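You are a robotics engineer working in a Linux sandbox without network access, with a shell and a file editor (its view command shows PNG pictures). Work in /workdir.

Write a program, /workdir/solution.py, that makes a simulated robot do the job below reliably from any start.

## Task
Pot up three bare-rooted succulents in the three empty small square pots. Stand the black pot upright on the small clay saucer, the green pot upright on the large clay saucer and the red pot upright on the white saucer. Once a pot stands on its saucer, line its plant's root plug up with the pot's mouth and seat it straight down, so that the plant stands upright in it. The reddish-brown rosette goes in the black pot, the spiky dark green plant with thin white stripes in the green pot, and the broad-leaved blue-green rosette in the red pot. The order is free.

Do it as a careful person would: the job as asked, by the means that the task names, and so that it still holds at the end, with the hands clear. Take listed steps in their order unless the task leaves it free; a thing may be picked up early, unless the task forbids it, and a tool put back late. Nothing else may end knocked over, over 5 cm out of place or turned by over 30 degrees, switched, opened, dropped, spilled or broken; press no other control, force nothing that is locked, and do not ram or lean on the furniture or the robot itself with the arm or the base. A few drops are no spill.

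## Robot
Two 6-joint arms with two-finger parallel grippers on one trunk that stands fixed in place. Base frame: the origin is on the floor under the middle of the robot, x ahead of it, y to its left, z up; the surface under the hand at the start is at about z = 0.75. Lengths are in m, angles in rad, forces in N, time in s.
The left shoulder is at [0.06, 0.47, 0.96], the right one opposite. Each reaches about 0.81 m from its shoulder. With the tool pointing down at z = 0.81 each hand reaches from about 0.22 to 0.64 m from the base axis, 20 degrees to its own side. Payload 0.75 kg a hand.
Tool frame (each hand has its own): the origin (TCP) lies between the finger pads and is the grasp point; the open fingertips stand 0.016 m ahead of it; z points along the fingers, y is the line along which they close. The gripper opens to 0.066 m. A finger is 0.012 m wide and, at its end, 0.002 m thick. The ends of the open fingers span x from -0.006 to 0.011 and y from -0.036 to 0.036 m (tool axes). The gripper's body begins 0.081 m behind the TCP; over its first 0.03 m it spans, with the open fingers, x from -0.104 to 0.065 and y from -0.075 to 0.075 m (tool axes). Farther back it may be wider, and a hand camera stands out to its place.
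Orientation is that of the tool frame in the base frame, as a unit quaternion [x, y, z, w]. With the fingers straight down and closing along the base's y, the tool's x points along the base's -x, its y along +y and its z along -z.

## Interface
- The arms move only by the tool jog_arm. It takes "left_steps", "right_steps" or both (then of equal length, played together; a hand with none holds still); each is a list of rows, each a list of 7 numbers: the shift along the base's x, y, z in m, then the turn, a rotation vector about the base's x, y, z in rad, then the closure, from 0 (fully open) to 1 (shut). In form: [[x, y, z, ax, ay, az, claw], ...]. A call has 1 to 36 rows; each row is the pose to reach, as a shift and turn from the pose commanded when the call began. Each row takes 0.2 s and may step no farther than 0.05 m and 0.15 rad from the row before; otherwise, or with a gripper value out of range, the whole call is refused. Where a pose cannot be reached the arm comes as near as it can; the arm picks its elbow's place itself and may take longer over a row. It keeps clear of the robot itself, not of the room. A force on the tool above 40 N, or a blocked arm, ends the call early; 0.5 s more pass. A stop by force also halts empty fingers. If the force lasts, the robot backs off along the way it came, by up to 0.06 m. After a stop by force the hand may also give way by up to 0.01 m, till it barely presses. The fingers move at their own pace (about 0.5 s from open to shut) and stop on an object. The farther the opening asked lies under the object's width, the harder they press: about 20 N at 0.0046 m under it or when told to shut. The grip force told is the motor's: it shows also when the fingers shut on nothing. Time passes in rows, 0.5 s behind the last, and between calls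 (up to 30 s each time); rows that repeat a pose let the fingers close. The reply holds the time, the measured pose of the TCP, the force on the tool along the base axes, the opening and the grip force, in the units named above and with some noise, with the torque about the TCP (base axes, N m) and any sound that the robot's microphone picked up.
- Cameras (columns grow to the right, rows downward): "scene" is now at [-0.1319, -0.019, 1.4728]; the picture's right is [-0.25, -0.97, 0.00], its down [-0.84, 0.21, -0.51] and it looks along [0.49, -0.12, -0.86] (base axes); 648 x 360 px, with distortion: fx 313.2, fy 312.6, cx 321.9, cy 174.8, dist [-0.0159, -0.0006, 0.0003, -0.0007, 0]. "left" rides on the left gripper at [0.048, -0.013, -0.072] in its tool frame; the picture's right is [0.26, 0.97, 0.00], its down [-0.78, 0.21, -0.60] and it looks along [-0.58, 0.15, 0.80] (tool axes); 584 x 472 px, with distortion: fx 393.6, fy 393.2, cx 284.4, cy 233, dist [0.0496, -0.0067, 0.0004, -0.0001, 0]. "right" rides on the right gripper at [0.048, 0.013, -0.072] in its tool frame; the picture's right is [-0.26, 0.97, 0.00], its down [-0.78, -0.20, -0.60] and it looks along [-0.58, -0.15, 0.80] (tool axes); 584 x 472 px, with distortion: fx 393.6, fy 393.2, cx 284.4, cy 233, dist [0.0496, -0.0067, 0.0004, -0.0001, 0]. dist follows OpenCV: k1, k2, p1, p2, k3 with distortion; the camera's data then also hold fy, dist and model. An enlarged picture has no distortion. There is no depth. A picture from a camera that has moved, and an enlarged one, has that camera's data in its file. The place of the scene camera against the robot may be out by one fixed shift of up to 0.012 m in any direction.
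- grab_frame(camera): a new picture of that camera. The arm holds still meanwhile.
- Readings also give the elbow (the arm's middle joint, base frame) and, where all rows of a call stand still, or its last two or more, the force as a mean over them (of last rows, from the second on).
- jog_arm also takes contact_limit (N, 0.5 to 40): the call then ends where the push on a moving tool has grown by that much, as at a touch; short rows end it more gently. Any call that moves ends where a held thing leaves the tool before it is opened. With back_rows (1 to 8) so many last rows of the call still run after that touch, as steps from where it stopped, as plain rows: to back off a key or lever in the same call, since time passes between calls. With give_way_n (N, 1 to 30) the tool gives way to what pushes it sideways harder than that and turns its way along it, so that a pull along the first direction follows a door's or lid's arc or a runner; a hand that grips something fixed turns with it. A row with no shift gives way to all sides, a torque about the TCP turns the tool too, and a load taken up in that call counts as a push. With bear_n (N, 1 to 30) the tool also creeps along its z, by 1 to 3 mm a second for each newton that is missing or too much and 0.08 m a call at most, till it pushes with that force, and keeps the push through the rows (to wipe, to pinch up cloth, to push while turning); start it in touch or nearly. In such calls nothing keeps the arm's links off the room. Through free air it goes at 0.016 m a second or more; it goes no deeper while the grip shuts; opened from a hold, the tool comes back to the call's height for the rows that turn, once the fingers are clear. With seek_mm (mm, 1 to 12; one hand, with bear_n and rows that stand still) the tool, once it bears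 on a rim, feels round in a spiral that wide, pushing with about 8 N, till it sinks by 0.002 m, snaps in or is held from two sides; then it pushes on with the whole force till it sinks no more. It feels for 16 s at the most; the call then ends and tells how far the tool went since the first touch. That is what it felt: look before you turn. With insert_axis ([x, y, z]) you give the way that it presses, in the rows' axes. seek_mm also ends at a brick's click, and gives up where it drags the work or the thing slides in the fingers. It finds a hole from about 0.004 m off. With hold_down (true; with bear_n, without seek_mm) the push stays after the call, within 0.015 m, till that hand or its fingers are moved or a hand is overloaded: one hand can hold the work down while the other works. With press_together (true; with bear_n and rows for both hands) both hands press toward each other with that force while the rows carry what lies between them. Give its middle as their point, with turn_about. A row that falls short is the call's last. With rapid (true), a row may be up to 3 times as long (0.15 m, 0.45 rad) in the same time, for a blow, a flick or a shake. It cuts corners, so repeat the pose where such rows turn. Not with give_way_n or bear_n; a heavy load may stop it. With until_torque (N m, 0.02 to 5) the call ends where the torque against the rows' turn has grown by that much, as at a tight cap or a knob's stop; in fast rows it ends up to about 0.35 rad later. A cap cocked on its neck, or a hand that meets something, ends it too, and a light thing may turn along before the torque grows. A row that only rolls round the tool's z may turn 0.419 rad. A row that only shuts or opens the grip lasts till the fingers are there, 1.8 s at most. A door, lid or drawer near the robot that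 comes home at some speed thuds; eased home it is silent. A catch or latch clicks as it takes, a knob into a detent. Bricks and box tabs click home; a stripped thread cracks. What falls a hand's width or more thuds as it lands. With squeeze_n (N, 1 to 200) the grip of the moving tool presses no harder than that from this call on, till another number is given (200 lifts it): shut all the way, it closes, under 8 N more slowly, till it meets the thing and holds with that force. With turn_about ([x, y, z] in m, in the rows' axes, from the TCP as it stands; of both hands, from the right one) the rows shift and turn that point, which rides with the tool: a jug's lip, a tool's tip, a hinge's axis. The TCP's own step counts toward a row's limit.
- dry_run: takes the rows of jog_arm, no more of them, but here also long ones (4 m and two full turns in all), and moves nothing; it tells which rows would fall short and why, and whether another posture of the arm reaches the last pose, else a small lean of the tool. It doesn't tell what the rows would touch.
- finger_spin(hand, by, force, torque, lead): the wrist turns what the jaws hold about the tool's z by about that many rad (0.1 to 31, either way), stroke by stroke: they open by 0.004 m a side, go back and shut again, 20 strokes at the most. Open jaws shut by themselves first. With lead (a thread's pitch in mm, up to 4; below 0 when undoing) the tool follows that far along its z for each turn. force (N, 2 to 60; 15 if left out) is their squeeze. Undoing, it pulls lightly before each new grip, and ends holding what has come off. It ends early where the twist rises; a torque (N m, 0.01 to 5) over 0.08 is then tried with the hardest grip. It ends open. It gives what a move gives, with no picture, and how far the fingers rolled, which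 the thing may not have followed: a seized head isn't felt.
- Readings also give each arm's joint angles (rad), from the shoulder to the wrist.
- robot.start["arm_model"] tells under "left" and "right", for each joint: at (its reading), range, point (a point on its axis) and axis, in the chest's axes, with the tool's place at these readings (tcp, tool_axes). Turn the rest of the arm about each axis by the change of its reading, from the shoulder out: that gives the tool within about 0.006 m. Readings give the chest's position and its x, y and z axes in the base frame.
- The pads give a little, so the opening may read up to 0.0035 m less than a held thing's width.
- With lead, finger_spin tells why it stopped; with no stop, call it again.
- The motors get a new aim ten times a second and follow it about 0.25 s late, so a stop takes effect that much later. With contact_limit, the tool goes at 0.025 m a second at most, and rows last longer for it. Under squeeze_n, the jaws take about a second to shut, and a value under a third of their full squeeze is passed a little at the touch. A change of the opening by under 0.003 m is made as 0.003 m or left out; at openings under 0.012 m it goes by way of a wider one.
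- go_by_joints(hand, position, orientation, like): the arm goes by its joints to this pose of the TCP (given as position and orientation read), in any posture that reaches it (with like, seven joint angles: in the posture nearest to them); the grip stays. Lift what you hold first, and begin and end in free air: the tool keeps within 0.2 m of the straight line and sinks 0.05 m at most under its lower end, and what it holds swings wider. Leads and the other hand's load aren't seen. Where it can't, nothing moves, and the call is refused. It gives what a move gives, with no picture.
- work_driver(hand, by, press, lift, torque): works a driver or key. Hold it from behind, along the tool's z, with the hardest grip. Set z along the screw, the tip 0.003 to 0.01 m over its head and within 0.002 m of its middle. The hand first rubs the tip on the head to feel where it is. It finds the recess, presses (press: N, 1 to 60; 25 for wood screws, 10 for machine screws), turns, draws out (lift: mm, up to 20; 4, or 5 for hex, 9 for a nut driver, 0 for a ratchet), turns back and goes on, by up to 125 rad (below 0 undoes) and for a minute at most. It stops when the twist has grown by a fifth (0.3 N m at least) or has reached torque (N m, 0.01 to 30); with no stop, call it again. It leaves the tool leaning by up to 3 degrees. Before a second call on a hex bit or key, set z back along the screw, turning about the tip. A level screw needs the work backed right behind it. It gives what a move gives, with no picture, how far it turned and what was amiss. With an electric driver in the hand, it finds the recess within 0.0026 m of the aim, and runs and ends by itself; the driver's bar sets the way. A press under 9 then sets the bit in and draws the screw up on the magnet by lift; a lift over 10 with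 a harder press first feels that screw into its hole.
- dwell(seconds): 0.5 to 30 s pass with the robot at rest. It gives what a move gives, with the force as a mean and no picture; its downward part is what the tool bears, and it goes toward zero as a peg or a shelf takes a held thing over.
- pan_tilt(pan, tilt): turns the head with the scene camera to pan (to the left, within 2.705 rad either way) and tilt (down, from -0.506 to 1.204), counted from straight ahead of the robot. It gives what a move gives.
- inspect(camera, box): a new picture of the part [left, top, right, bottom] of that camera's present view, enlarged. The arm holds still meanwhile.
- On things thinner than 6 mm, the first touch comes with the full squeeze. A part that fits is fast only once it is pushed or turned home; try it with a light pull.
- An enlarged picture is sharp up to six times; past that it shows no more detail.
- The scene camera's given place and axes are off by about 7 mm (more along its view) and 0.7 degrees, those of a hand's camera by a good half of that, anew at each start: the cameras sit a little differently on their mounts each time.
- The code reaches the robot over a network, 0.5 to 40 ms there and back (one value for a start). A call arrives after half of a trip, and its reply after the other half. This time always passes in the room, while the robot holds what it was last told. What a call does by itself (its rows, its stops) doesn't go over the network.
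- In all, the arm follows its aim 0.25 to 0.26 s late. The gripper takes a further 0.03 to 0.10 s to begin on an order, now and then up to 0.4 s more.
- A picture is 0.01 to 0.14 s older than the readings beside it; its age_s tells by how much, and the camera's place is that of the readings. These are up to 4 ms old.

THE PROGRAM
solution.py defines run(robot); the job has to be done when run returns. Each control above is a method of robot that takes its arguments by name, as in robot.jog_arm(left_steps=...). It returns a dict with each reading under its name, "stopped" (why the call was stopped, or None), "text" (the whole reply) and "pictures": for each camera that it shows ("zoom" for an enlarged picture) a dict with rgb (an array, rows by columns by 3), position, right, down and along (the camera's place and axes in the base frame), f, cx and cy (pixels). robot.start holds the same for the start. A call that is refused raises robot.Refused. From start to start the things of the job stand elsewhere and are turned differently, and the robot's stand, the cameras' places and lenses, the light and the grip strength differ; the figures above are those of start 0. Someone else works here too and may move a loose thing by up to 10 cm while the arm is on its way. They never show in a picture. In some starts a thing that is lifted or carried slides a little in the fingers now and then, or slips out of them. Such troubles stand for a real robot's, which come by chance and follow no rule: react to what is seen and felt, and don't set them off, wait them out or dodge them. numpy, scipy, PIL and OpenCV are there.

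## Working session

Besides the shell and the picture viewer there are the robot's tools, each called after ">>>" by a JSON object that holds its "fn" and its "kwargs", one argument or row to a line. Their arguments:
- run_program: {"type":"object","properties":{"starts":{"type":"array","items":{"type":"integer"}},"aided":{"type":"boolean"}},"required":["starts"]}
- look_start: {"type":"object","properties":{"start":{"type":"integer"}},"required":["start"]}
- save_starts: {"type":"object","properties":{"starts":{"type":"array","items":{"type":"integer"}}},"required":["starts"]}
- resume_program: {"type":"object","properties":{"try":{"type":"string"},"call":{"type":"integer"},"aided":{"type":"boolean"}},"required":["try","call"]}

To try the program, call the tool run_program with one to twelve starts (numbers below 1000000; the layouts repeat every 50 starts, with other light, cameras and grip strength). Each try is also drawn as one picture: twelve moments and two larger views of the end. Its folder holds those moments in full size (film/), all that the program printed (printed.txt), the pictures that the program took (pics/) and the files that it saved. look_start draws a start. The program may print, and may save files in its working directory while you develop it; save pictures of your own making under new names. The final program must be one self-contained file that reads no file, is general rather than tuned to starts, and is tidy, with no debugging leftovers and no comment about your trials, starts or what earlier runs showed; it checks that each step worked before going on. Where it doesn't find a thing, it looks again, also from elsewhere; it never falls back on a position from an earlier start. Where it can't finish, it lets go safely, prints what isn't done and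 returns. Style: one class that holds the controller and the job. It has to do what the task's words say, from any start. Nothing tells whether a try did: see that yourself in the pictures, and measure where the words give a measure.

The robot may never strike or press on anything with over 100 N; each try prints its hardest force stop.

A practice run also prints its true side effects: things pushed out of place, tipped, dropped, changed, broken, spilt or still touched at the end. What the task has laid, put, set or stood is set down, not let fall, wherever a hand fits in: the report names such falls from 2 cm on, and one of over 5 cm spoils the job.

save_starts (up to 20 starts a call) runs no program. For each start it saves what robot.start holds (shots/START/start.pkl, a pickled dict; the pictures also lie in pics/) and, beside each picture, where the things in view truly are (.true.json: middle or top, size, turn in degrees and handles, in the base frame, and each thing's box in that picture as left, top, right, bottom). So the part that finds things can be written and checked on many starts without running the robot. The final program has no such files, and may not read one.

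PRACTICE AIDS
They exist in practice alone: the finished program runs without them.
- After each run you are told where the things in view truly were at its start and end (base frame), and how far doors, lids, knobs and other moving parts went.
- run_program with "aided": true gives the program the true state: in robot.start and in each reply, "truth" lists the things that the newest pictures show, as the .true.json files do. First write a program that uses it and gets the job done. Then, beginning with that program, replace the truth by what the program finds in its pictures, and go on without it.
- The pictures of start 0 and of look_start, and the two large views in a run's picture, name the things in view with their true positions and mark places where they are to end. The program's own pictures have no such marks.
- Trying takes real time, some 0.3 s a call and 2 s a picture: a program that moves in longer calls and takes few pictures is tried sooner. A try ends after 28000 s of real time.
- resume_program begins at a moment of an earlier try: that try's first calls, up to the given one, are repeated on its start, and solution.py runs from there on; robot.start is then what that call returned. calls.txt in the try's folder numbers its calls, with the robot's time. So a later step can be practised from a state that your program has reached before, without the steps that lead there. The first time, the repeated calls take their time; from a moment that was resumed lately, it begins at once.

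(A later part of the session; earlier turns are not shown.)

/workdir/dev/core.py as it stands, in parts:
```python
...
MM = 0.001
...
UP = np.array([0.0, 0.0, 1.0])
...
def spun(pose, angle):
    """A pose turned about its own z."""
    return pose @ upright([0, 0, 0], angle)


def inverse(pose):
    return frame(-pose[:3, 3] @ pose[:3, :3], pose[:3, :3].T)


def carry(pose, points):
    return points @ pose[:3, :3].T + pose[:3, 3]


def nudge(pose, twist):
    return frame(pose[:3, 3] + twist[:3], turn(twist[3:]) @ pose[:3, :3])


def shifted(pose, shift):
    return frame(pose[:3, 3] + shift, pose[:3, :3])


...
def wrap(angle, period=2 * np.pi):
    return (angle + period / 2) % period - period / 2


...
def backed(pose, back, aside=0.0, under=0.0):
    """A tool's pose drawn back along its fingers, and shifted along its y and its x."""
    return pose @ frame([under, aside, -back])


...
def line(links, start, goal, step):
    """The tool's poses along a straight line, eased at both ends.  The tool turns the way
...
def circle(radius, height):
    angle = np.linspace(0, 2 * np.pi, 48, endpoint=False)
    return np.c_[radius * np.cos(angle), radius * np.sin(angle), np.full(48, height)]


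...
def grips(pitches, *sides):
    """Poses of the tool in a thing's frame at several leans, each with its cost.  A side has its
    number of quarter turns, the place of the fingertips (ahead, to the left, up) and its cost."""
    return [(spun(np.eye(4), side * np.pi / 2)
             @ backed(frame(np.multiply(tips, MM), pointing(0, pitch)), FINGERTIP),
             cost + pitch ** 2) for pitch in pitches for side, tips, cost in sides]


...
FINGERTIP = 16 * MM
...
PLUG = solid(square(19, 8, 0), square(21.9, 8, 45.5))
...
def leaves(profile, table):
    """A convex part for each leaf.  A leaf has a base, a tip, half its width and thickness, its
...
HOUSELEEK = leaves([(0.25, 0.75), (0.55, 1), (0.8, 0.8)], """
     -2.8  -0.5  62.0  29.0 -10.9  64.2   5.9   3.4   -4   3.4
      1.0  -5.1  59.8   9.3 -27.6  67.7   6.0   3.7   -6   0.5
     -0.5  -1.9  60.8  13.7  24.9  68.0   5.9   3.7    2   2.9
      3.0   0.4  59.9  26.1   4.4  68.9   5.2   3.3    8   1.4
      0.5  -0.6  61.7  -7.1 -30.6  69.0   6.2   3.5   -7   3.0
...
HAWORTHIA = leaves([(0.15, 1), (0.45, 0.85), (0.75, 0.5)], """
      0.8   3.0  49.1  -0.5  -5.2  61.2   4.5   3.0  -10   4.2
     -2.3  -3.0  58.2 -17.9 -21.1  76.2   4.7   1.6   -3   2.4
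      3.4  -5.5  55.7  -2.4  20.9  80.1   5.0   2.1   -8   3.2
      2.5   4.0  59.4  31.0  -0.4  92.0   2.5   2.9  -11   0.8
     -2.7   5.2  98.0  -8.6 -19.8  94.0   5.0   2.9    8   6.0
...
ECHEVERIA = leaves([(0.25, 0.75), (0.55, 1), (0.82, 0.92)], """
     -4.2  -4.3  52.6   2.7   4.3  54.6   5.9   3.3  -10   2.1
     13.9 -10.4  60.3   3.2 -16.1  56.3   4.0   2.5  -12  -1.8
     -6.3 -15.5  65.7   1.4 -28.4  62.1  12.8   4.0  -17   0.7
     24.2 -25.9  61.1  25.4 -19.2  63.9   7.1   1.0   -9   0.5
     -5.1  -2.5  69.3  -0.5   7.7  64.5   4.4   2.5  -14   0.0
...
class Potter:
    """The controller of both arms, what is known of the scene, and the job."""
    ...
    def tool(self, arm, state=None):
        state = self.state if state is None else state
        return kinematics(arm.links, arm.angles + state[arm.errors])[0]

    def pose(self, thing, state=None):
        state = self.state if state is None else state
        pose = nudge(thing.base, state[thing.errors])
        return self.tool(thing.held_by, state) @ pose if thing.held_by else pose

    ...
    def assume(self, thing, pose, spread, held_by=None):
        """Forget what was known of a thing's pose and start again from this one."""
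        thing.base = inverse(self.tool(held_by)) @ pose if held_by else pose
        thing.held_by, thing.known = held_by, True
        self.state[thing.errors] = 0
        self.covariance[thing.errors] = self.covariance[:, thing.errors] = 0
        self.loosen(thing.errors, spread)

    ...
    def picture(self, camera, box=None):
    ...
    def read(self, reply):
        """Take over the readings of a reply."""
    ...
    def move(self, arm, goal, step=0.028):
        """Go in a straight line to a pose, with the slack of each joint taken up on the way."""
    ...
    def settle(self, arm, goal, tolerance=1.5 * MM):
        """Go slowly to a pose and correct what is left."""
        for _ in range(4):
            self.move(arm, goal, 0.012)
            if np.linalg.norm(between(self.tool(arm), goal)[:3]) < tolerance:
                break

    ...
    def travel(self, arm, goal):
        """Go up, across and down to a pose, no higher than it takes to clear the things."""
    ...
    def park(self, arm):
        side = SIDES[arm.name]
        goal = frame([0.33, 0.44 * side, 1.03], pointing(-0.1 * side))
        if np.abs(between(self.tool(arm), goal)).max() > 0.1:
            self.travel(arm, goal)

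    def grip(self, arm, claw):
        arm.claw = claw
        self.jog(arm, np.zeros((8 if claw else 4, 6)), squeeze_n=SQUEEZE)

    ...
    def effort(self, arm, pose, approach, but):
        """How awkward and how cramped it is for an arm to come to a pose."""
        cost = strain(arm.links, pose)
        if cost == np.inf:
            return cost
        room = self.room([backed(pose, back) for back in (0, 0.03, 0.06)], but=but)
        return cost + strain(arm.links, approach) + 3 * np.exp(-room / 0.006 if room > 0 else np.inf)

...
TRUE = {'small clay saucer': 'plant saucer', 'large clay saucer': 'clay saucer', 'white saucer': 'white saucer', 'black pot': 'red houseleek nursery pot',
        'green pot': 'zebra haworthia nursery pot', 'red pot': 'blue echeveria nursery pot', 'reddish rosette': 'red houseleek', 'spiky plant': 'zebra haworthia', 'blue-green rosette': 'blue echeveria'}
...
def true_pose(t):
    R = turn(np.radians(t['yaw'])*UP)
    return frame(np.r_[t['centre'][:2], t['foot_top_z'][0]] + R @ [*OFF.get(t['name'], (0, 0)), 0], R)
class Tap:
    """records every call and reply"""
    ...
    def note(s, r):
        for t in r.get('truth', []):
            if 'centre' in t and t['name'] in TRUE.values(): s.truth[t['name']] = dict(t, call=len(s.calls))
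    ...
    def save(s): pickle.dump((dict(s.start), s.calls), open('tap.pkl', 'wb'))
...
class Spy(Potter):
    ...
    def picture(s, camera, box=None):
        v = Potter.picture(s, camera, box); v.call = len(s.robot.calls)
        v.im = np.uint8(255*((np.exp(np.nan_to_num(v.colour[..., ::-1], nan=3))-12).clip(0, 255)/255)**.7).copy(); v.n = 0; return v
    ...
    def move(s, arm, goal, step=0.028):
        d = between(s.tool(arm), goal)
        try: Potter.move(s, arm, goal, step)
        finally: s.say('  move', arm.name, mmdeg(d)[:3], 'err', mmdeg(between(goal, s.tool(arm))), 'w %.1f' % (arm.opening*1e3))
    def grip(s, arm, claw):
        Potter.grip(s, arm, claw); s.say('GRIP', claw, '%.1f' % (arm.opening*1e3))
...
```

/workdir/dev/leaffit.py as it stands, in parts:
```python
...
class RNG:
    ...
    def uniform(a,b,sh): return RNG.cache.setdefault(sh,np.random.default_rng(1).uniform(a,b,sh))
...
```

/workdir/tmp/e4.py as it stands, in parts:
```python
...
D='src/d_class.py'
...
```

```bash
cd /workdir && export OMP_NUM_THREADS=1 && cat > tmp/t32.py <<'E'
import sys; sys.path.insert(0,'dev')
from core import *
S=5.2; ims=[]
for P in (HOUSELEEK,HAWORTHIA,ECHEVERIA):
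    col=[]
    for a,b in ((0,1),(0,2),(1,2)):
        im=np.full((440 if b==1 else 380,440,3),255,np.uint8); c=3-a-b
        px=lambda p:np.int32(np.c_[220+p[:,a]*1e3*S,(220-p[:,b]*1e3*S) if b==1 else 370-(p[:,2]*1e3-40)*S])
        for part in [PLUG[0]]+sorted(P,key=lambda p:p[:,c].mean()*(-1 if c==1 else 1)):
            h=cv2.convexHull(px(part)); z=np.clip((part[1,2]*1e3-58)/35,0,1)
            cv2.fillConvexPoly(im,h,(int(255*(1-z)),190,int(255*z)) if len(part)!=32 else (200,200,200)); cv2.polylines(im,[h],True,(0,0,0),1)
        if b==1:
            cv2.circle(im,(220,220),int(33*S),(0,0,255),1)
            for part in P:
                if np.hypot(*part[1,:2])>.02: cv2.putText(im,'%.0f'%(part[1,2]*1e3),tuple(px(part[1:2])[0]),0,.4,(0,0,160))
        else:
            for z in (54.5,): cv2.line(im,(0,int(370-(z-40)*S)),(440,int(370-(z-40)*S)),(0,0,255))
        col.append(im)
    ims.append(np.vstack(col))
cv2.imwrite('tmp/leaves.png',np.hstack(ims))
E
python3 tmp/t32.py
```

```text
(no output)
```

View /workdir/tmp/leaves.png

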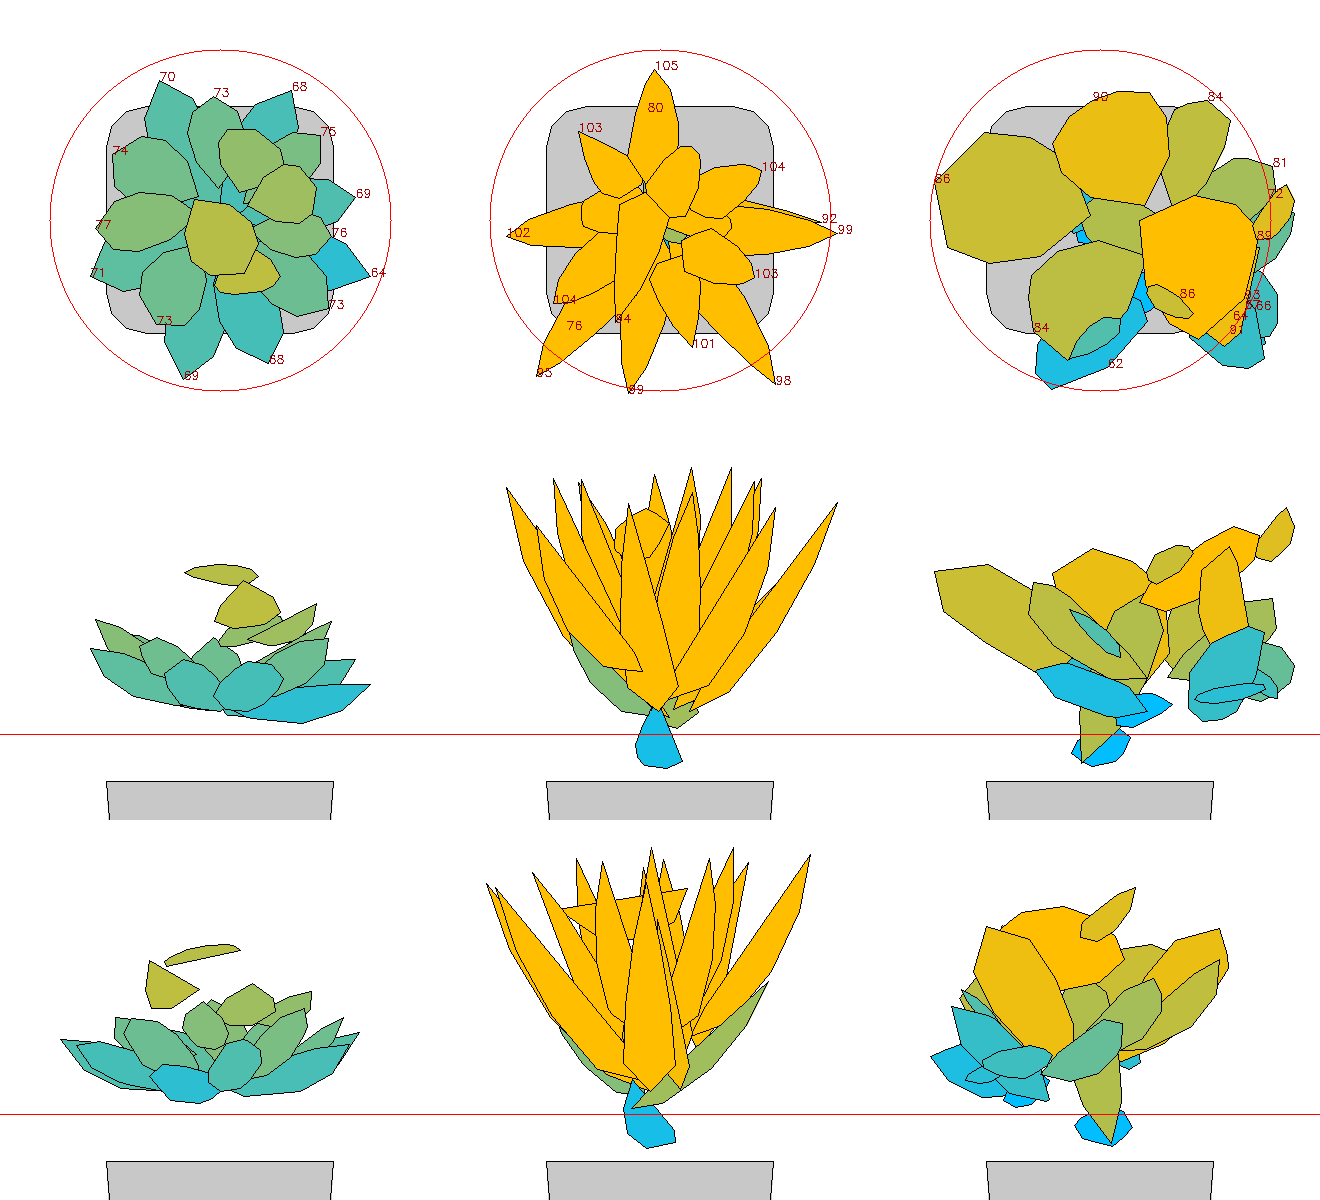

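```bash
cd /workdir && export OMP_NUM_THREADS=1 && cat > tmp/t33.py <<'E'
import sys; sys.path.insert(0,'dev')
from core import *
def dense(P,step=.0008):
    out=[]
    for part in P:
        h=ConvexHull(part)
        for a,b,c in part[h.simplices]:
            n=int(max(np.linalg.norm(a-b),np.linalg.norm(a-c))/step)+2
            u,v=np.meshgrid(np.linspace(0,1,n),np.linspace(0,1,n)); k=u+v<=1
            out.append(a+u[k,None]*(b-a)+v[k,None]*(c-a))
    o=np.vstack(out); return o[np.unique(np.round(o/step).astype(int),axis=0,return_index=True)[1]]
def contacts(Q,margin=0):
    m=(Q[:,2]<=.016)&(Q[:,2]>-.055)&(np.abs(Q[:,0])<=.0055+margin+(.016-Q[:,2])*14/71)
    Q=Q[m]; return Q[Q[:,1].argmax()],Q[Q[:,1].argmin()],Q
if __name__=='__main__':
  for name,P,pitches,z in (('HOU',HOUSELEEK,(.05,),56),('ECH',ECHEVERIA,(.05,),56),('HAW',HAWORTHIA,(.45,.75),57)):
    L=dense(P)
    for pitch in pitches:
        for yaw in range(0,180 if pitch<.1 else 360,10 if pitch<.1 else 15):
            G=grips([pitch],(yaw/90,(0,0,z),0))[0][0]; Q=carry(inverse(G),L); a,b,R=contacts(Q); A,B,_=contacts(Q,.002)
            ext=lambda p,s:(lambda N:'x%3.0f..%3.0f z%3.0f..%3.0f'%(N[:,0].min()*1e3,N[:,0].max()*1e3,(.016-N[:,2].max())*1e3,(.016-N[:,2].min())*1e3))(R[s*R[:,1]>s*p[1]-.0018])
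            print(name,pitch,'%3d'%yaw,'w %.0f (%.0f) c %4.1f'%((a[1]-b[1])*1e3,(A[1]-B[1])*1e3,(A[1]+B[1])*500),'| +',ext(a,1),'| -',ext(b,-1))
E
python3 tmp/t33.py
```

```text
HOU 0.05   0 w 55 (57) c -2.2 | + x -1..  8 z  9.. 17 | - x  5..  7 z 11.. 13
HOU 0.05  10 w 57 (57) c -0.2 | + x  4..  7 z 12.. 15 | - x -6.. -2 z 10.. 12
HOU 0.05  20 w 58 (58) c  0.0 | + x  0..  2 z 13.. 14 | - x -1..  2 z 10.. 12
HOU 0.05  30 w 58 (58) c  0.2 | + x -5.. -3 z 12.. 14 | - x  3..  6 z 10.. 12
HOU 0.05  40 w 53 (55) c  0.6 | + x -8.. -5 z 10.. 13 | - x -7..  8 z  9.. 17
HOU 0.05  50 w 51 (53) c -1.7 | + x -8..  4 z  9.. 18 | - x -7..  1 z  4.. 17
HOU 0.05  60 w 55 (55) c -3.2 | + x -4..  1 z 14.. 18 | - x -6.. -4 z  7..  8
HOU 0.05  70 w 55 (55) c -3.6 | + x -8..  9 z 13.. 21 | - x -1..  1 z  7..  8
HOU 0.05  80 w 54 (54) c -3.6 | + x -9..  6 z 14.. 21 | - x  4..  6 z  7..  8
HOU 0.05  90 w 50 (53) c -1.4 | + x -1..  8 z 11.. 21 | - x -6..  7 z  5.. 13
HOU 0.05 100 w 53 (53) c -0.0 | + x  4..  7 z 13.. 15 | - x -2..  1 z 10.. 13
HOU 0.05 110 w 53 (53) c  0.5 | + x -1..  2 z 13.. 15 | - x  2..  5 z 11.. 13
HOU 0.05 120 w 52 (52) c  1.1 | + x -5.. -1 z 12.. 15 | - x -6..  8 z 10.. 19
HOU 0.05 130 w 51 (52) c  0.3 | + x -8.. -4 z 11.. 15 | - x -7..  1 z  8.. 19
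HOU 0.05 140 w 53 (54) c -0.8 | + x  3..  8 z  8.. 17 | - x -7.. -4 z 10.. 12
HOU 0.05 150 w 58 (58) c  0.8 | + x  5..  8 z 10.. 13 | - x -2..  0 z 10.. 12
HOU 0.05 160 w 59 (59) c  1.5 | + x  2..  4 z 11.. 13 | - x  2..  5 z 10.. 12
HOU 0.05 170 w 57 (58) c  2.2 | + x -3.. -1 z 11.. 13 | - x  4..  7 z  8.. 12
ECH 0.05   0 w 56 (57) c -3.9 | + x-11.. -1 z 24.. 34 | - x  3..  8 z  7.. 11
ECH 0.05  10 w 53 (53) c -2.7 | + x-11.. -3 z 24.. 34 | - x  2..  8 z  5.. 11
ECH 0.05  20 w 50 (51) c -2.6 | + x-12.. 11 z 25.. 34 | - x-11..  7 z  7.. 30
ECH 0.05  30 w 62 (65) c -6.6 | + x  7.. 11 z 26.. 30 | - x -9.. -7 z 12.. 17
ECH 0.05  40 w 68 (68) c -6.8 | + x  3.. 11 z 23.. 30 | - x -8.. -4 z 13.. 19
ECH 0.05  50 w 70 (70) c -6.2 | + x -0.. 11 z 23.. 31 | - x -3..  3 z  7.. 19
ECH 0.05  60 w 72 (72) c -4.8 | + x  1.. 10 z 24.. 30 | - x -1..  9 z  6.. 20
ECH 0.05  70 w 71 (71) c -3.2 | + x -1..  5 z 26.. 30 | - x  2..  7 z  6.. 10
ECH 0.05  80 w 69 (69) c -2.0 | + x -6..  2 z 25.. 30 | - x-13..  7 z  7.. 40
ECH 0.05  90 w 69 (69) c -2.8 | + x-10..  1 z 22.. 30 | - x -9..  3 z  8.. 42
ECH 0.05 100 w 67 (67) c -3.7 | + x-11.. -1 z 21.. 29 | - x -3..  7 z 10.. 42
ECH 0.05 110 w 66 (66) c -3.5 | + x-10.. -5 z 22.. 27 | - x  0.. 10 z 24.. 42
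ECH 0.05 120 w 61 (63) c -3.2 | + x-10.. -8 z 21.. 24 | - x  6.. 13 z 19.. 43
ECH 0.05 130 w 55 (56) c -4.2 | + x -9.. 10 z 19.. 28 | - x -6.. 10 z 19.. 28
ECH 0.05 140 w 60 (62) c -0.1 | + x  6..  7 z 11.. 11 | - x -1..  7 z 19.. 28
ECH 0.05 150 w 63 (63) c  1.3 | + x  3..  8 z  9.. 11 | - x  3.. 10 z 20.. 29
ECH 0.05 160 w 62 (62) c  2.6 | + x -2..  4 z  8.. 11 | - x  7.. 11 z 22.. 29
ECH 0.05 170 w 59 (59) c  4.0 | + x -6.. -1 z  8.. 10 | - x -4..  5 z 25.. 32
HAW 0.45   0 w 58 (60) c -3.4 | + x-12..-10 z 27.. 32 | - x-13..-11 z 36.. 40
HAW 0.45  15 w 51 (52) c -4.8 | + x-11.. -9 z 40.. 46 | - x -5.. -4 z 38.. 44
HAW 0.45  30 w 48 (53) c -4.0 | + x-13..-11 z 33.. 41 | - x-10..  2 z 17.. 47
HAW 0.45  45 w 57 (57) c -9.7 | + x  1..  5 z 32.. 51 | - x-12..-11 z 36.. 40
HAW 0.45  60 w 59 (59) c -5.5 | + x -4.. -1 z 36.. 48 | - x -3.. -2 z 39.. 44
HAW 0.45  75 w 58 (58) c -1.0 | + x-10.. -8 z 36.. 45 | - x  4..  5 z 40.. 48
HAW 0.45  90 w 58 (62) c -2.4 | + x-12..-10 z 28.. 35 | - x-12..-10 z 28.. 34
HAW 0.45 105 w 63 (63) c -0.8 | + x  4..  5 z 37.. 44 | - x -8.. -6 z 38.. 43
HAW 0.45 120 w 64 (64) c  3.7 | + x -4.. -2 z 35.. 40 | - x -1..  0 z 38.. 46
HAW 0.45 135 w 60 (60) c  7.9 | + x-12..-11 z 32.. 36 | - x-14..  6 z 37.. 49
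HAW 0.45 150 w 50 (50) c  6.9 | + x -8.. -6 z 38.. 43 | - x -9.. -5 z 33.. 47
HAW 0.45 165 w 46 (50) c  8.0 | + x-12..-10 z 27.. 34 | - x-12.. -2 z  9.. 49
HAW 0.45 180 w 53 (56) c  3.5 | + x  2..  3 z 41.. 47 | - x-11.. -9 z 23.. 30
HAW 0.45 195 w 64 (64) c  4.1 | + x -6.. -4 z 39.. 43 | - x-14..-11 z 35.. 44
HAW 0.45 210 w 62 (64) c  6.5 | + x-12..-10 z 30.. 35 | - x -8.. -5 z 37.. 49
HAW 0.45 225 w 47 (49) c  3.3 | + x -9..  3 z 16.. 48 | - x -3..  0 z 36.. 51
HAW 0.45 240 w 53 (53) c  4.4 | + x -5.. -3 z 38.. 44 | - x-14..-12 z 39.. 44
HAW 0.45 255 w 53 (53) c  7.1 | + x-13..-11 z 36.. 41 | - x -9.. -7 z 39.. 47
HAW 0.45 270 w 47 (52) c  1.8 | + x-10.. -9 z 17.. 25 | - x-10.. -8 z 18.. 24
HAW 0.45 285 w 48 (50) c -4.2 | + x-13..-10 z 28.. 40 | - x-13..-10 z 31.. 39
HAW 0.45 300 w 44 (46) c -4.2 | + x-11.. -9 z 22.. 29 | - x -9.. -6 z 38.. 46
HAW 0.45 315 w 47 (50) c -5.5 | + x -2..  2 z 37.. 52 | - x -9.. -8 z 16.. 21
HAW 0.45 330 w 62 (62) c -6.7 | + x -7.. -3 z 38.. 50 | - x-11..-10 z 32.. 36
HAW 0.45 345 w 63 (63) c -3.8 | + x-13.. -9 z 38.. 47 | - x -3.. -1 z 36.. 41
HAW 0.75   0 w 46 (48) c -6.2 | + x -9.. -7 z  9.. 18 | - x -8.. -6 z 37.. 44
HAW 0.75  15 w 40 (43) c -6.8 | + x-10.. -7 z  8.. 25 | - x-12.. -9 z 26.. 34
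HAW 0.75  30 w 39 (40) c -5.6 | + x-11.. -3 z 12.. 51 | - x-13.. -9 z 37.. 46
HAW 0.75  45 w 45 (48) c -5.2 | + x-14.. -6 z 31.. 49 | - x-10.. -8 z 16.. 21
HAW 0.75  60 w 55 (57) c -5.4 | + x-13.. -9 z 29.. 39 | - x-13..-10 z 29.. 37
HAW 0.75  75 w 51 (53) c -3.1 | + x-11.. -8 z 19.. 26 | - x-10.. -7 z 40.. 47
HAW 0.75  90 w 46 (48) c  0.0 | + x -4.. -0 z 36.. 48 | - x -9.. -1 z 14.. 52
HAW 0.75 105 w 57 (59) c  1.3 | + x -9.. -7 z 37.. 43 | - x-11.. -9 z 24.. 30
HAW 0.75 120 w 61 (63) c  3.2 | + x-12.. -9 z 27.. 34 | - x-14..-10 z 35.. 43
HAW 0.75 135 w 50 (52) c  3.5 | + x-14.. -8 z 15.. 42 | - x-10.. -6 z 37.. 49
HAW 0.75 150 w 41 (43) c  6.3 | + x-11..-10 z 23.. 29 | - x-11.. -1 z 24.. 52
HAW 0.75 165 w 38 (39) c  5.2 | + x -6.. -3 z 41.. 50 | - x-13.. -6 z  6.. 38
HAW 0.75 180 w 46 (48) c  7.6 | + x-12..-10 z 40.. 45 | - x -8.. -6 z  8.. 12
HAW 0.75 195 w 49 (53) c  7.0 | + x-12..-10 z 27.. 33 | - x -9.. -6 z 11.. 16
HAW 0.75 210 w 44 (49) c  2.6 | + x -9.. -8 z 14.. 19 | - x-12.. -8 z 19.. 32
HAW 0.75 225 w 46 (47) c  2.5 | + x-12.. -9 z 37.. 46 | - x-14..-10 z 30.. 43
HAW 0.75 240 w 43 (45) c  6.7 | + x-12.. -9 z 26.. 35 | - x-14.. -6 z 27.. 52
HAW 0.75 255 w 36 (40) c  5.0 | + x -9.. -7 z 15.. 21 | - x-11.. -6 z  9.. 27
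HAW 0.75 270 w 32 (38) c  1.1 | + x -8.. -6 z  6.. 15 | - x -8.. -6 z  8.. 14
HAW 0.75 285 w 32 (36) c -3.0 | + x -7.. -5 z  2.. 10 | - x-10.. -7 z 14.. 21
HAW 0.75 300 w 37 (38) c -4.9 | + x-14.. -6 z 30.. 52 | - x-12.. -9 z 24.. 31
HAW 0.75 315 w 41 (43) c -1.8 | + x-14..-10 z 33.. 46 | - x-14.. -7 z  8.. 41
HAW 0.75 330 w 47 (53) c -3.8 | + x-12..-10 z 27.. 35 | - x-10.. -7 z 14.. 22
HAW 0.75 345 w 53 (56) c -7.2 | + x-10.. -8 z 18.. 25 | - x-12..-10 z 29.. 36
```

```bash
cd /workdir && export OMP_NUM_THREADS=1 && python3 -c "import mujoco" 2>&1 | tail -1; cat > tmp/t34.py <<'E'
import sys; sys.path.insert(0,'dev'); sys.path.insert(0,'tmp')
from t33 import *
from multiprocessing import Pool
A=np.arange(0,2*np.pi,np.pi/8); D=np.c_[np.cos(A),np.sin(A)]
def one(Q,G,com):
    a,b,R=contacts(Q); P=R[R[:,1]>a[1]-.002][:,[0,2]]@D.T; M=R[R[:,1]<b[1]+.002][:,[0,2]]@D.T
    sep=(P.min(0)-M.max(0)).max()           # >0: patches do not overlap
    U=np.vstack([P,M]); size=(U.max(0)-U.min(0)).max()
    pts=np.vstack([R[R[:,1]>a[1]-.002],R[R[:,1]<b[1]+.002]]); up=G[2,:3]; h=np.cross(up,[0,1,0])
    off=(pts-com)@h; off=max(off.min(),-off.max(),0)
    return sep*1e3,size*1e3,off*1e3,(a[1]-b[1])*1e3
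def job(arg):
    name,pitch,z=arg; P={'HOU':HOUSELEEK,'HAW':HAWORTHIA,'ECH':ECHEVERIA}[name]; L=dense(P,.0011); L=L[np.hypot(L[:,0],L[:,1])>.008]; out=[]
    com=np.r_[P.reshape(-1,3).mean(0)[:2]*.3,.035]
    for yaw in range(0,360,5):
        for x in range(-9,10,3):
            r=[]
            for dx,dy,dz in ((0,0,0),(2,3,2),(-2,3,-2),(2,-3,-2),(-2,-3,2)):
                G=grips([pitch],((yaw+dy)/90,(x+dx,0,z+dz),0))[0][0]; Q=carry(inverse(G),L)
                if not r: a,b,_=contacts(Q,.002); w=(a[1]-b[1])*1e3; c=(a[1]+b[1])*500
                if w>58: break
                r.append(one(Q,G,carry(inverse(G),com)))
            if w>58: continue
            r=np.array(r); s=np.maximum(r[:,0],-3)-.15*np.minimum(r[:,1],25)+.5*r[:,2]
            out.append((.5*s.max()+.5*s.mean()+.15*max(w-50,0),yaw,x,c,w,*r.mean(0)))
    out.sort(); keep=[]
    for o in out:
        if all(abs((o[1]-k[1]+180)%360-180)>20 for k in keep): keep.append(o)
    return '%s p%.2f z%d: '%arg+' | '.join('%.1f y%d x%d c%.1f W%.0f sep%.0f sz%.0f off%.0f w%.0f'%k for k in keep[:6])
if __name__=='__main__':
    J=[(n,p,56) for n in ('HOU','ECH') for p in (.05,.25,.45)]+[('HAW',p,z) for p in (.25,.45,.6,.75) for z in (57,70,80)]
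    for l in Pool(2).map(job,J): print(l)
E
time python3 tmp/t34.py
```

```text
multiprocessing.pool.RemoteTraceback: 
"""
Traceback (most recent call last):
  File "/workdir/tmp/t34.py", line 22, in job
    r.append(one(Q,G,carry(inverse(G),com)))
             ~~~^^^^^^^^^^^^^^^^^^^^^^^^^^^
  File "/workdir/tmp/t34.py", line 6, in one
    a,b,R=contacts(Q); P=R[R[:,1]>a[1]-.002][:,[0,2]]@D.T; M=R[R[:,1]<b[1]+.002][:,[0,2]]@D.T
          ~~~~~~~~^^^
  File "/workdir/tmp/t33.py", line 14, in contacts
    Q=Q[m]; return Q[Q[:,1].argmax()],Q[Q[:,1].argmin()],Q
                     ~~~~~~~~~~~~~^^
ValueError: attempt to get argmax of an empty sequence
"""

The above exception was the direct cause of the following exception:

Traceback (most recent call last):
  File "/workdir/tmp/t34.py", line 32, in <module>
    for l in Pool(2).map(job,J): print(l)
             ~~~~~~~~~~~^^^^^^^
ValueError: attempt to get argmax of an empty sequence

real	0m8.244s
user	0m15.563s
sys	0m0.152s
```

```bash
cd /workdir && export OMP_NUM_THREADS=1 && python3 -c "import mujoco; print(mujoco.__version__)" 2>&1 | tail -1; sed -i 's/    Q=Q\[m\]; return/    Q=Q[m] if m.any() else np.array([[0,.1,0],[0,-.1,0]]); return/' tmp/t33.py; time python3 tmp/t34.py
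```

```text
3.10.0
HOU p0.05 z56: -4.6 y50 x0 c-1.8 W52 sep-4 sz16 off0 w52 | -4.6 y225 x6 c1.5 W51 sep-3 sz15 off0 w51 | -4.3 y310 x-3 c0.2 W53 sep-3 sz13 off0 w52 | -4.2 y130 x6 c-0.2 W53 sep-3 sz13 off0 w52 | -4.0 y180 x-3 c2.7 W54 sep-3 sz16 off0 w53 | -3.9 y0 x6 c-1.8 W53 sep-3 sz16 off0 w52
HOU p0.25 z56: -5.0 y225 x9 c1.2 W51 sep-5 sz16 off0 w51 | -4.3 y0 x9 c-1.8 W53 sep-3 sz17 off0 w53 | -4.3 y130 x3 c0.0 W52 sep-4 sz14 off0 w51 | -4.0 y180 x0 c2.5 W55 sep-3 sz16 off0 w53 | -3.9 y310 x3 c0.2 W53 sep-4 sz13 off0 w51 | -3.6 y50 x0 c-1.5 W51 sep-3 sz14 off0 w51
HOU p0.45 z56: -4.5 y310 x6 c0.2 W53 sep-4 sz14 off0 w52 | -4.4 y180 x3 c2.8 W55 sep-3 sz18 off0 w54 | -4.3 y230 x9 c1.2 W51 sep-4 sz14 off0 w51 | -4.2 y130 x9 c-0.2 W53 sep-3 sz14 off0 w52 | -3.3 y40 x9 c0.8 W54 sep-4 sz18 off1 w54 | -2.7 y5 x9 c-1.1 W58 sep-3 sz17 off0 w54
ECH p0.05 z56: -2.8 y140 x6 c-3.1 W56 sep-4 sz13 off0 w56 | -1.7 y325 x-6 c2.7 W56 sep-2 sz13 off1 w54 | -0.8 y115 x-9 c-6.5 W58 sep-3 sz33 off1 w58 | -0.4 y200 x0 c4.1 W52 sep-2 sz25 off0 w52 | 4.6 y20 x6 c-6.8 W58 sep5 sz23 off0 w56 | 10.2 y355 x9 c-2.3 W55 sep12 sz28 off0 w54
ECH p0.25 z56: -5.9 y130 x3 c-4.2 W56 sep-8 sz31 off0 w56 | -1.3 y105 x-9 c-9.2 W55 sep-3 sz33 off2 w56 | -0.2 y200 x6 c4.3 W53 sep-3 sz35 off0 w52 | 3.9 y315 x3 c2.5 W57 sep-1 sz22 off0 w57 | 4.2 y10 x9 c-2.1 W52 sep5 sz30 off0 w51 | 9.9 y340 x-9 c-2.3 W54 sep3 sz14 off9 w48
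ECH p0.45 z56: -5.9 y130 x9 c-4.2 W56 sep-8 sz35 off0 w56 | 0.9 y195 x9 c3.2 W52 sep-2 sz37 off0 w53 | 3.1 y105 x-6 c-8.9 W55 sep-0 sz24 off2 w55 | 4.9 y245 x-9 c6.5 W56 sep-1 sz32 off6 w51 | 5.3 y325 x0 c0.6 W56 sep2 sz22 off4 w50 | 9.3 y15 x9 c-3.1 W52 sep10 sz34 off0 w51
HAW p0.25 z57: -4.3 y310 x-3 c-5.5 W49 sep-3 sz33 off1 w46 | -3.0 y155 x-3 c7.9 W50 sep-5 sz23 off2 w50 | -1.3 y240 x9 c5.3 W56 sep-2 sz30 off0 w55 | -0.4 y35 x-9 c-3.1 W47 sep-3 sz23 off5 w43 | 0.5 y285 x-6 c-4.1 W51 sep-0 sz14 off4 w50 | 3.3 y10 x-9 c-6.1 W51 sep-0 sz13 off8 w51
HAW p0.25 z70: -3.0 y155 x-3 c7.9 W50 sep-4 sz23 off2 w50 | -1.1 y125 x9 c2.3 W47 sep-1 sz19 off0 w50 | -0.5 y285 x-6 c-4.1 W51 sep-1 sz14 off3 w50 | 0.6 y35 x-9 c-3.7 W51 sep-1 sz24 off4 w45 | 0.7 y310 x0 c-7.2 W57 sep0 sz22 off1 w53 | 2.7 y250 x-3 c6.3 W54 sep-0 sz13 off6 w53
HAW p0.25 z80: -2.8 y125 x9 c2.3 W47 sep-1 sz18 off0 w48 | -2.6 y335 x9 c-7.9 W50 sep-5 sz19 off3 w50 | -2.1 y155 x0 c6.7 W55 sep-4 sz24 off1 w52 | -0.5 y285 x-6 c-4.1 W51 sep-1 sz13 off3 w50 | 0.8 y310 x0 c-7.2 W57 sep1 sz17 off1 w53 | 1.0 y245 x3 c5.1 W54 sep1 sz24 off0 w47
HAW p0.45 z57: -5.2 y155 x6 c7.0 W53 sep-4 sz31 off0 w51 | -3.6 y35 x-3 c-6.2 W48 sep-2 sz34 off2 w43 | -2.9 y270 x-3 c1.2 W44 sep-2 sz30 off2 w39 | 0.2 y310 x9 c-7.6 W57 sep1 sz23 off0 w55 | 2.5 y10 x-3 c-6.1 W51 sep-0 sz16 off6 w51 | 3.0 y230 x-3 c4.3 W47 sep-2 sz21 off13 w47
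HAW p0.45 z70: -5.1 y155 x3 c6.9 W54 sep-3 sz31 off0 w51 | -3.0 y35 x-6 c-6.3 W49 sep-2 sz30 off2 w44 | -1.8 y305 x9 c-6.9 W57 sep-2 sz24 off0 w56 | -1.6 y270 x-6 c1.3 W45 sep-1 sz24 off3 w40 | -1.2 y240 x9 c4.4 W53 sep-0 sz30 off0 w54 | 2.3 y10 x-6 c-6.1 W51 sep-0 sz17 off6 w51
HAW p0.45 z80: -3.9 y310 x-3 c-6.6 W50 sep-4 sz30 off1 w45 | -1.9 y145 x-9 c5.9 W50 sep-5 sz24 off6 w50 | -0.7 y285 x-9 c-3.8 W47 sep-1 sz17 off5 w40 | -0.1 y35 x-9 c-3.0 W42 sep-3 sz27 off6 w42 | 1.2 y120 x6 c7.0 W57 sep-3 sz20 off0 w50 | 2.0 y170 x-6 c5.4 W50 sep2 sz18 off2 w45
HAW p0.60 z57: -6.1 y280 x3 c-2.5 W48 sep-3 sz26 off0 w44 | -5.3 y35 x0 c-6.0 W45 sep-3 sz37 off1 w42 | -2.9 y305 x9 c-5.1 W49 sep-2 sz31 off0 w47 | -1.9 y5 x0 c-5.3 W52 sep-2 sz30 off2 w48 | -1.7 y85 x3 c-1.0 W56 sep-1 sz29 off1 w53 | -1.5 y150 x3 c6.9 W50 sep-3 sz20 off5 w49
HAW p0.60 z70: -5.5 y155 x6 c6.8 W54 sep-4 sz31 off0 w52 | -5.1 y35 x-6 c-6.0 W44 sep-4 sz36 off2 w41 | -4.7 y280 x-3 c-2.4 W48 sep-3 sz21 off1 w43 | -3.5 y305 x3 c-5.0 W49 sep-2 sz31 off0 w46 | -0.6 y250 x-9 c6.4 W44 sep-1 sz30 off6 w39 | 1.4 y10 x-6 c-6.1 W51 sep-1 sz22 off5 w47
HAW p0.60 z80: -1.8 y240 x9 c4.9 W54 sep-2 sz29 off0 w54 | -1.3 y145 x-9 c6.0 W50 sep-3 sz23 off7 w49 | -1.2 y310 x3 c-7.6 W56 sep-1 sz29 off0 w53 | -0.3 y280 x-6 c-3.2 W47 sep-1 sz13 off3 w44 | 1.5 y170 x-6 c7.8 W43 sep-2 sz27 off3 w43 | 2.2 y5 x-9 c-6.9 W51 sep1 sz17 off7 w49
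HAW p0.75 z57: -6.8 y255 x6 c5.9 W49 sep-4 sz28 off0 w46 | -5.6 y35 x3 c-5.9 W43 sep-4 sz38 off1 w41 | -4.3 y145 x6 c6.2 W49 sep-3 sz30 off2 w48 | -3.5 y285 x-6 c-2.1 W24 sep-3 sz41 off4 w18 | -2.5 y10 x3 c-5.9 W48 sep-1 sz30 off1 w45 | -2.2 y85 x9 c-1.5 W57 sep-2 sz25 off0 w54
HAW p0.75 z70: -6.5 y300 x9 c-4.6 W52 sep-4 sz34 off0 w49 | -6.1 y155 x6 c6.7 W52 sep-4 sz33 off0 w50 | -5.2 y35 x-6 c-5.8 W42 sep-3 sz36 off2 w40 | -5.1 y230 x3 c4.4 W48 sep-5 sz35 off0 w48 | -3.2 y255 x-3 c5.8 W48 sep-3 sz22 off2 w44 | -2.4 y10 x-6 c-6.3 W46 sep-1 sz28 off3 w42
HAW p0.75 z80: -2.3 y40 x-3 c-8.7 W56 sep-2 sz21 off0 w54 | -2.1 y150 x-9 c6.6 W49 sep-3 sz22 off6 w46 | -2.1 y310 x3 c-7.5 W55 sep-1 sz29 off0 w52 | -1.0 y240 x9 c4.7 W54 sep-0 sz30 off0 w54 | -0.9 y270 x0 c2.0 W58 sep-1 sz8 off0 w55 | 0.6 y5 x-9 c-6.2 W48 sep-1 sz20 off7 w47
real	0m10.894s
user	0m17.879s
sys	0m0.136s
```

```bash
cd /workdir && export OMP_NUM_THREADS=1 && cat > dev/x8.py <<'E'
CAND = {6: [(y, p, x, c, 56) for y, p, x, c in [(50,.05,0,-1.8), (225,.05,6,1.5), (310,.05,-3,.2), (130,.05,6,-.2), (180,.05,-3,2.7), (0,.05,6,-1.8), (90,.05,-2,-1.4), (270,.05,0,1.4),
            (225,.25,9,1.2), (0,.25,9,-1.8), (130,.25,3,0), (180,.25,0,2.5), (310,.25,3,.2), (50,.25,2,-1.5), (270,.25,3,1.4), (90,.25,1,-1.4)]],
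        8: [(y, p, x, c, 56) for y, p, x, c in [(140,.05,6,-3.1), (130,.05,0,-4.2), (310,.05,0,4.2), (325,.05,-6,2.7), (200,.05,0,4.1), (20,.05,0,-2.6), (130,.25,3,-4.2), (200,.25,6,4.3),
            (315,.25,3,2.5), (130,.45,9,-4.2), (195,.45,9,3.2), (10,.25,6,-2.1), (0,.05,0,-4), (180,.05,0,4), (20,.25,3,-2.6)]],
        7: [(155,.45,6,7,57), (35,.45,-3,-6.2,57), (270,.45,-3,1.2,57), (280,.6,3,-2.5,57), (35,.6,0,-6,57), (305,.6,9,-5.1,57), (255,.75,6,5.9,57), (35,.75,3,-5.9,57), (145,.75,6,6.2,57),
            (155,.6,6,6.8,70), (35,.6,-6,-6,70), (310,.25,-3,-5.5,57), (155,.25,-3,7.9,57), (90,.75,0,0,57), (230,.75,3,4.4,70), (310,.45,-3,-6.6,80), (270,.6,-3,1.2,52), (90,.6,-5,0,52)]}
TRIALS = 30
def run(robot):
    robot = Tap(robot); p = Potter(robot); out = open('trials.txt', 'w'); rng = np.random.default_rng(int(robot.start['left_position'][0]*1e4))
    def truth(t): return robot.truth[TRUE[t.name]]
    def sync(things):
        for t in things:
            if TRUE[t.name] in robot.truth: p.assume(t, true_pose(truth(t)), [.0005, .0005, .0003, .002, .002, .008])
    def look(arm, t):
        sync([t]); p.look(p.picture(arm.name))
    try:
        for arm in p.arms.values(): p.park(arm)
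        p.read(robot.pan_tilt(pan=0.0, tilt=0.93)); p.overview = p.picture('scene'); sync(p.things); last = None
        for k in (7, 8, 6):
            t = p.things[k]; count = {c: 0 for c in CAND[k]}; G = {c: grips([c[1]], (c[0]/90, c[2:], 0))[0][0] for c in count}
            for trial in range(TRIALS if k != 6 else TRIALS*2//3):
                if truth(t)['tilt'] > 20: print(k, 'tipped', file=out); break
                sync(p.things); opts = []
                for c, g in G.items():
                    P = p.pose(t) @ g
                    for a in p.arms.values():
                        e = p.effort(a, P, backed(P, .09), [t.name])
                        if e < 3: opts.append((count[c] + .2*e - .3*(a is last) + .2*rng.random(), c, a.name))
                if not opts: print(k, 'nothing feasible', file=out); break
                _, c, arm = min(opts); arm = p.arms[arm]; count[c] += 1
                g = nudge(G[c], np.r_[rng.uniform(-1.2, 1.2, 3)*MM, 0, 0, rng.uniform(-.03, .03)])
                if last and last is not arm: p.park(last)
                last = arm; clear = t.top - g[2, 3] + FINGERTIP + .014
                try:
                    p.travel(arm, backed(p.pose(t) @ g, clear + .03, under=.02))
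                    if np.linalg.norm(true_pose(truth(t))[:3, 3] - p.pose(t)[:3, 3]) > .004: p.park(arm); continue
                    look(arm, t); p.settle(arm, backed(p.pose(t) @ g, clear), .003); look(arm, t); a = truth(t)
                    p.settle(arm, p.pose(t) @ g); b = truth(t); P0 = p.tool(arm)
                    p.grip(arm, 1.0); w = arm.opening; cc = truth(t); P = p.tool(arm)
                    rel = lambda: carry(inverse(p.tool(arm)), np.array(truth(t)['centre']))*1e3
                    r0 = rel(); p.move(arm, shifted(P, .015*UP), .012); d = truth(t); r1 = rel()
                    home = p.pose(t); best = []
                    for spin in rng.uniform(-1.6, 1.6, 12):
                        Q = spun(home, spin) @ inverse(home) @ P
                        if p.effort(arm, Q, backed(Q, .09), [t.name]) < 2.5: best.append(Q)
                    Q = best[0] if best else P
                    p.move(arm, shifted(P, [.01, 0, .045])); p.move(arm, shifted(Q, [0, 0, .015])); e = truth(t); r2 = rel(); w2 = arm.opening
                    p.move(arm, shifted(Q, UP*(.015 - (e['foot_top_z'][0] - .75))), .008); h = truth(t); p.grip(arm, 0.0); f = truth(t)
                    p.move(arm, backed(p.tool(arm), clear), .02); u = truth(t)
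                    dd = lambda u, v: [round(np.hypot(*np.subtract(u['centre'], v['centre'])[:2])*1e3), round(np.degrees(wrap(np.radians(v['yaw']-u['yaw'])))), v['tilt']]
                    print(repr(dict(k=k, c=c, call=len(robot.calls), w=round(w*1e3, 1), w2=round(w2*1e3, 1), down=dd(a, b), grip=dd(b, cc), lift=d['tilt'], wig=e['tilt'], s1=round(float(np.linalg.norm(r1-r0))), s2=round(float(np.linalg.norm(r2-r1))), off=dd(h, f), up=dd(f, u))), file=out, flush=True)
                except Setback as s:
                    print(repr(dict(k=k, c=c, call=len(robot.calls), err=str(s)[:70])), file=out, flush=True); p.grip(arm, 0.0); p.move(arm, backed(p.tool(arm), .08))
    finally: robot.save()
E
cat > tmp/t35.py <<'E'
import sys,glob,collections,numpy as np
D=collections.defaultdict(list)
for f in sorted(sum([glob.glob('/workdir/runs/%s/trials.txt'%a) for a in sys.argv[1:]],[])):
    L=open(f).read().split('\n'); note=[]
    for i,l in enumerate(L):
        if l.startswith('{'): d=eval(l); D[d['k'],d['c']].append(d)
        elif l: note.append(l)
    print(f.split('/')[-2],len(L)-1,*note,end='; ')
print()
for (k,c),R in sorted(D.items()):
    G=[r for r in R if 'err' not in r]; q=lambda f:'%.0f/%.0f'%(np.median([f(r) for r in G]),max(f(r) for r in G)) if G else '-'
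    print(k,' '.join(map(str,c)),'n%d'%len(G),'E%d'%(len(R)-len(G)) if len(R)>len(G) else '','w%.0f-%.0f'%(min(r['w'] for r in G),max(r['w'] for r in G)) if G else '','down',q(lambda r:r['down'][0]),'grip',q(lambda r:r['grip'][0]),'yaw',q(lambda r:abs(r['grip'][1])),'tilt',q(lambda r:r['lift']),'wig',q(lambda r:abs(r['wig']-r['lift'])),'slip',q(lambda r:r['s2']),'off',q(lambda r:r['off'][0]),'up',q(lambda r:r['up'][0]))
E
sed 's/^TRIALS = 30/TRIALS = 3/' dev/x8.py > tmp/x8s.py; python3 dev/mk.py tmp/x8s.py
```

```text
(no output)
```

>>> {"fn": "run_program", "kwargs": {
  "starts": [118],
  "aided": true
}}

```text
start 118: the program ran to its end; ended at 274 s after 107 calls; force stops 0; side effects: none; picture: runs/035_start118/film.png
truly, at the start (base frame, m): red houseleek nursery pot middle [0.284, 0.122, 0.779], turned 84.0 degrees; pot saucer top [0.4, 0.251, 0.758], turned 108.0 degrees; zebra haworthia nursery pot middle [0.276, -0.188, 0.779], turned -101.0 degrees; clay saucer top [0.437, -0.02, 0.758], turned -178.0 degrees; blue echeveria nursery pot middle [0.326, -0.419, 0.779], turned -3.0 degrees; saucer top [0.435, -0.22, 0.754], turned -178.0 degrees; red houseleek middle [0.254, 0.205, 0.793], turned 110.0 degrees; zebra haworthia middle [0.304, -0.006, 0.803], turned -156.0 degrees; pot spare top [0.276, -0.188, 0.753], turned -101.0 degrees; blue echeveria middle [0.283, -0.31, 0.797], turned 113.0 degrees; pot red top [0.326, -0.419, 0.753], turned -3.0 degrees; clay saucer middle [0.437, -0.02, 0.764], turned -178.0 degrees; white saucer middle [0.435, -0.22, 0.761], turned -178.0 degrees; plant saucer middle [0.4, 0.251, 0.76], turned 108.0 degrees; metal scoop middle [0.545, 0.25, 0.771], turned 82.0 degrees; potting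 mix tub middle [0.625, 0.035, 0.785], turned -90.0 degrees
truly, at the end (base frame, m): red houseleek nursery pot middle [0.284, 0.122, 0.779], turned 84.0 degrees; pot saucer top [0.4, 0.251, 0.758], turned 108.0 degrees; zebra haworthia nursery pot middle [0.276, -0.188, 0.779], turned -101.0 degrees; clay saucer top [0.437, -0.02, 0.758], turned -178.0 degrees; blue echeveria nursery pot middle [0.326, -0.419, 0.779], turned -3.0 degrees; saucer top [0.435, -0.22, 0.754], turned -178.0 degrees; red houseleek middle [0.272, 0.221, 0.793], turned 82.0 degrees; pot spare top [0.284, 0.122, 0.753], turned 84.0 degrees; zebra haworthia middle [0.313, -0.016, 0.803], turned 148.0 degrees; pot spare top [0.276, -0.188, 0.753], turned -101.0 degrees; blue echeveria middle [0.295, -0.319, 0.778], turned -5.0 degrees; white saucer middle [0.435, -0.22, 0.761], turned -178.0 degrees; plant saucer middle [0.4, 0.251, 0.76], turned 108.0 degrees; watering jug middle [0.585, 0.535, 0.822], turned 110.0 degrees; clay saucer middle [0.437, -0.02, 0.764], turned -178.0 degrees; metal scoop middle [0.545, 0.25, 0.771], turned 82.0 degrees
truly, parts that move: plant mister trigger turns from 0 (shut) to 20 (open) degrees: -0 at the start, -0 to -0 on the way, -0 at the end
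```

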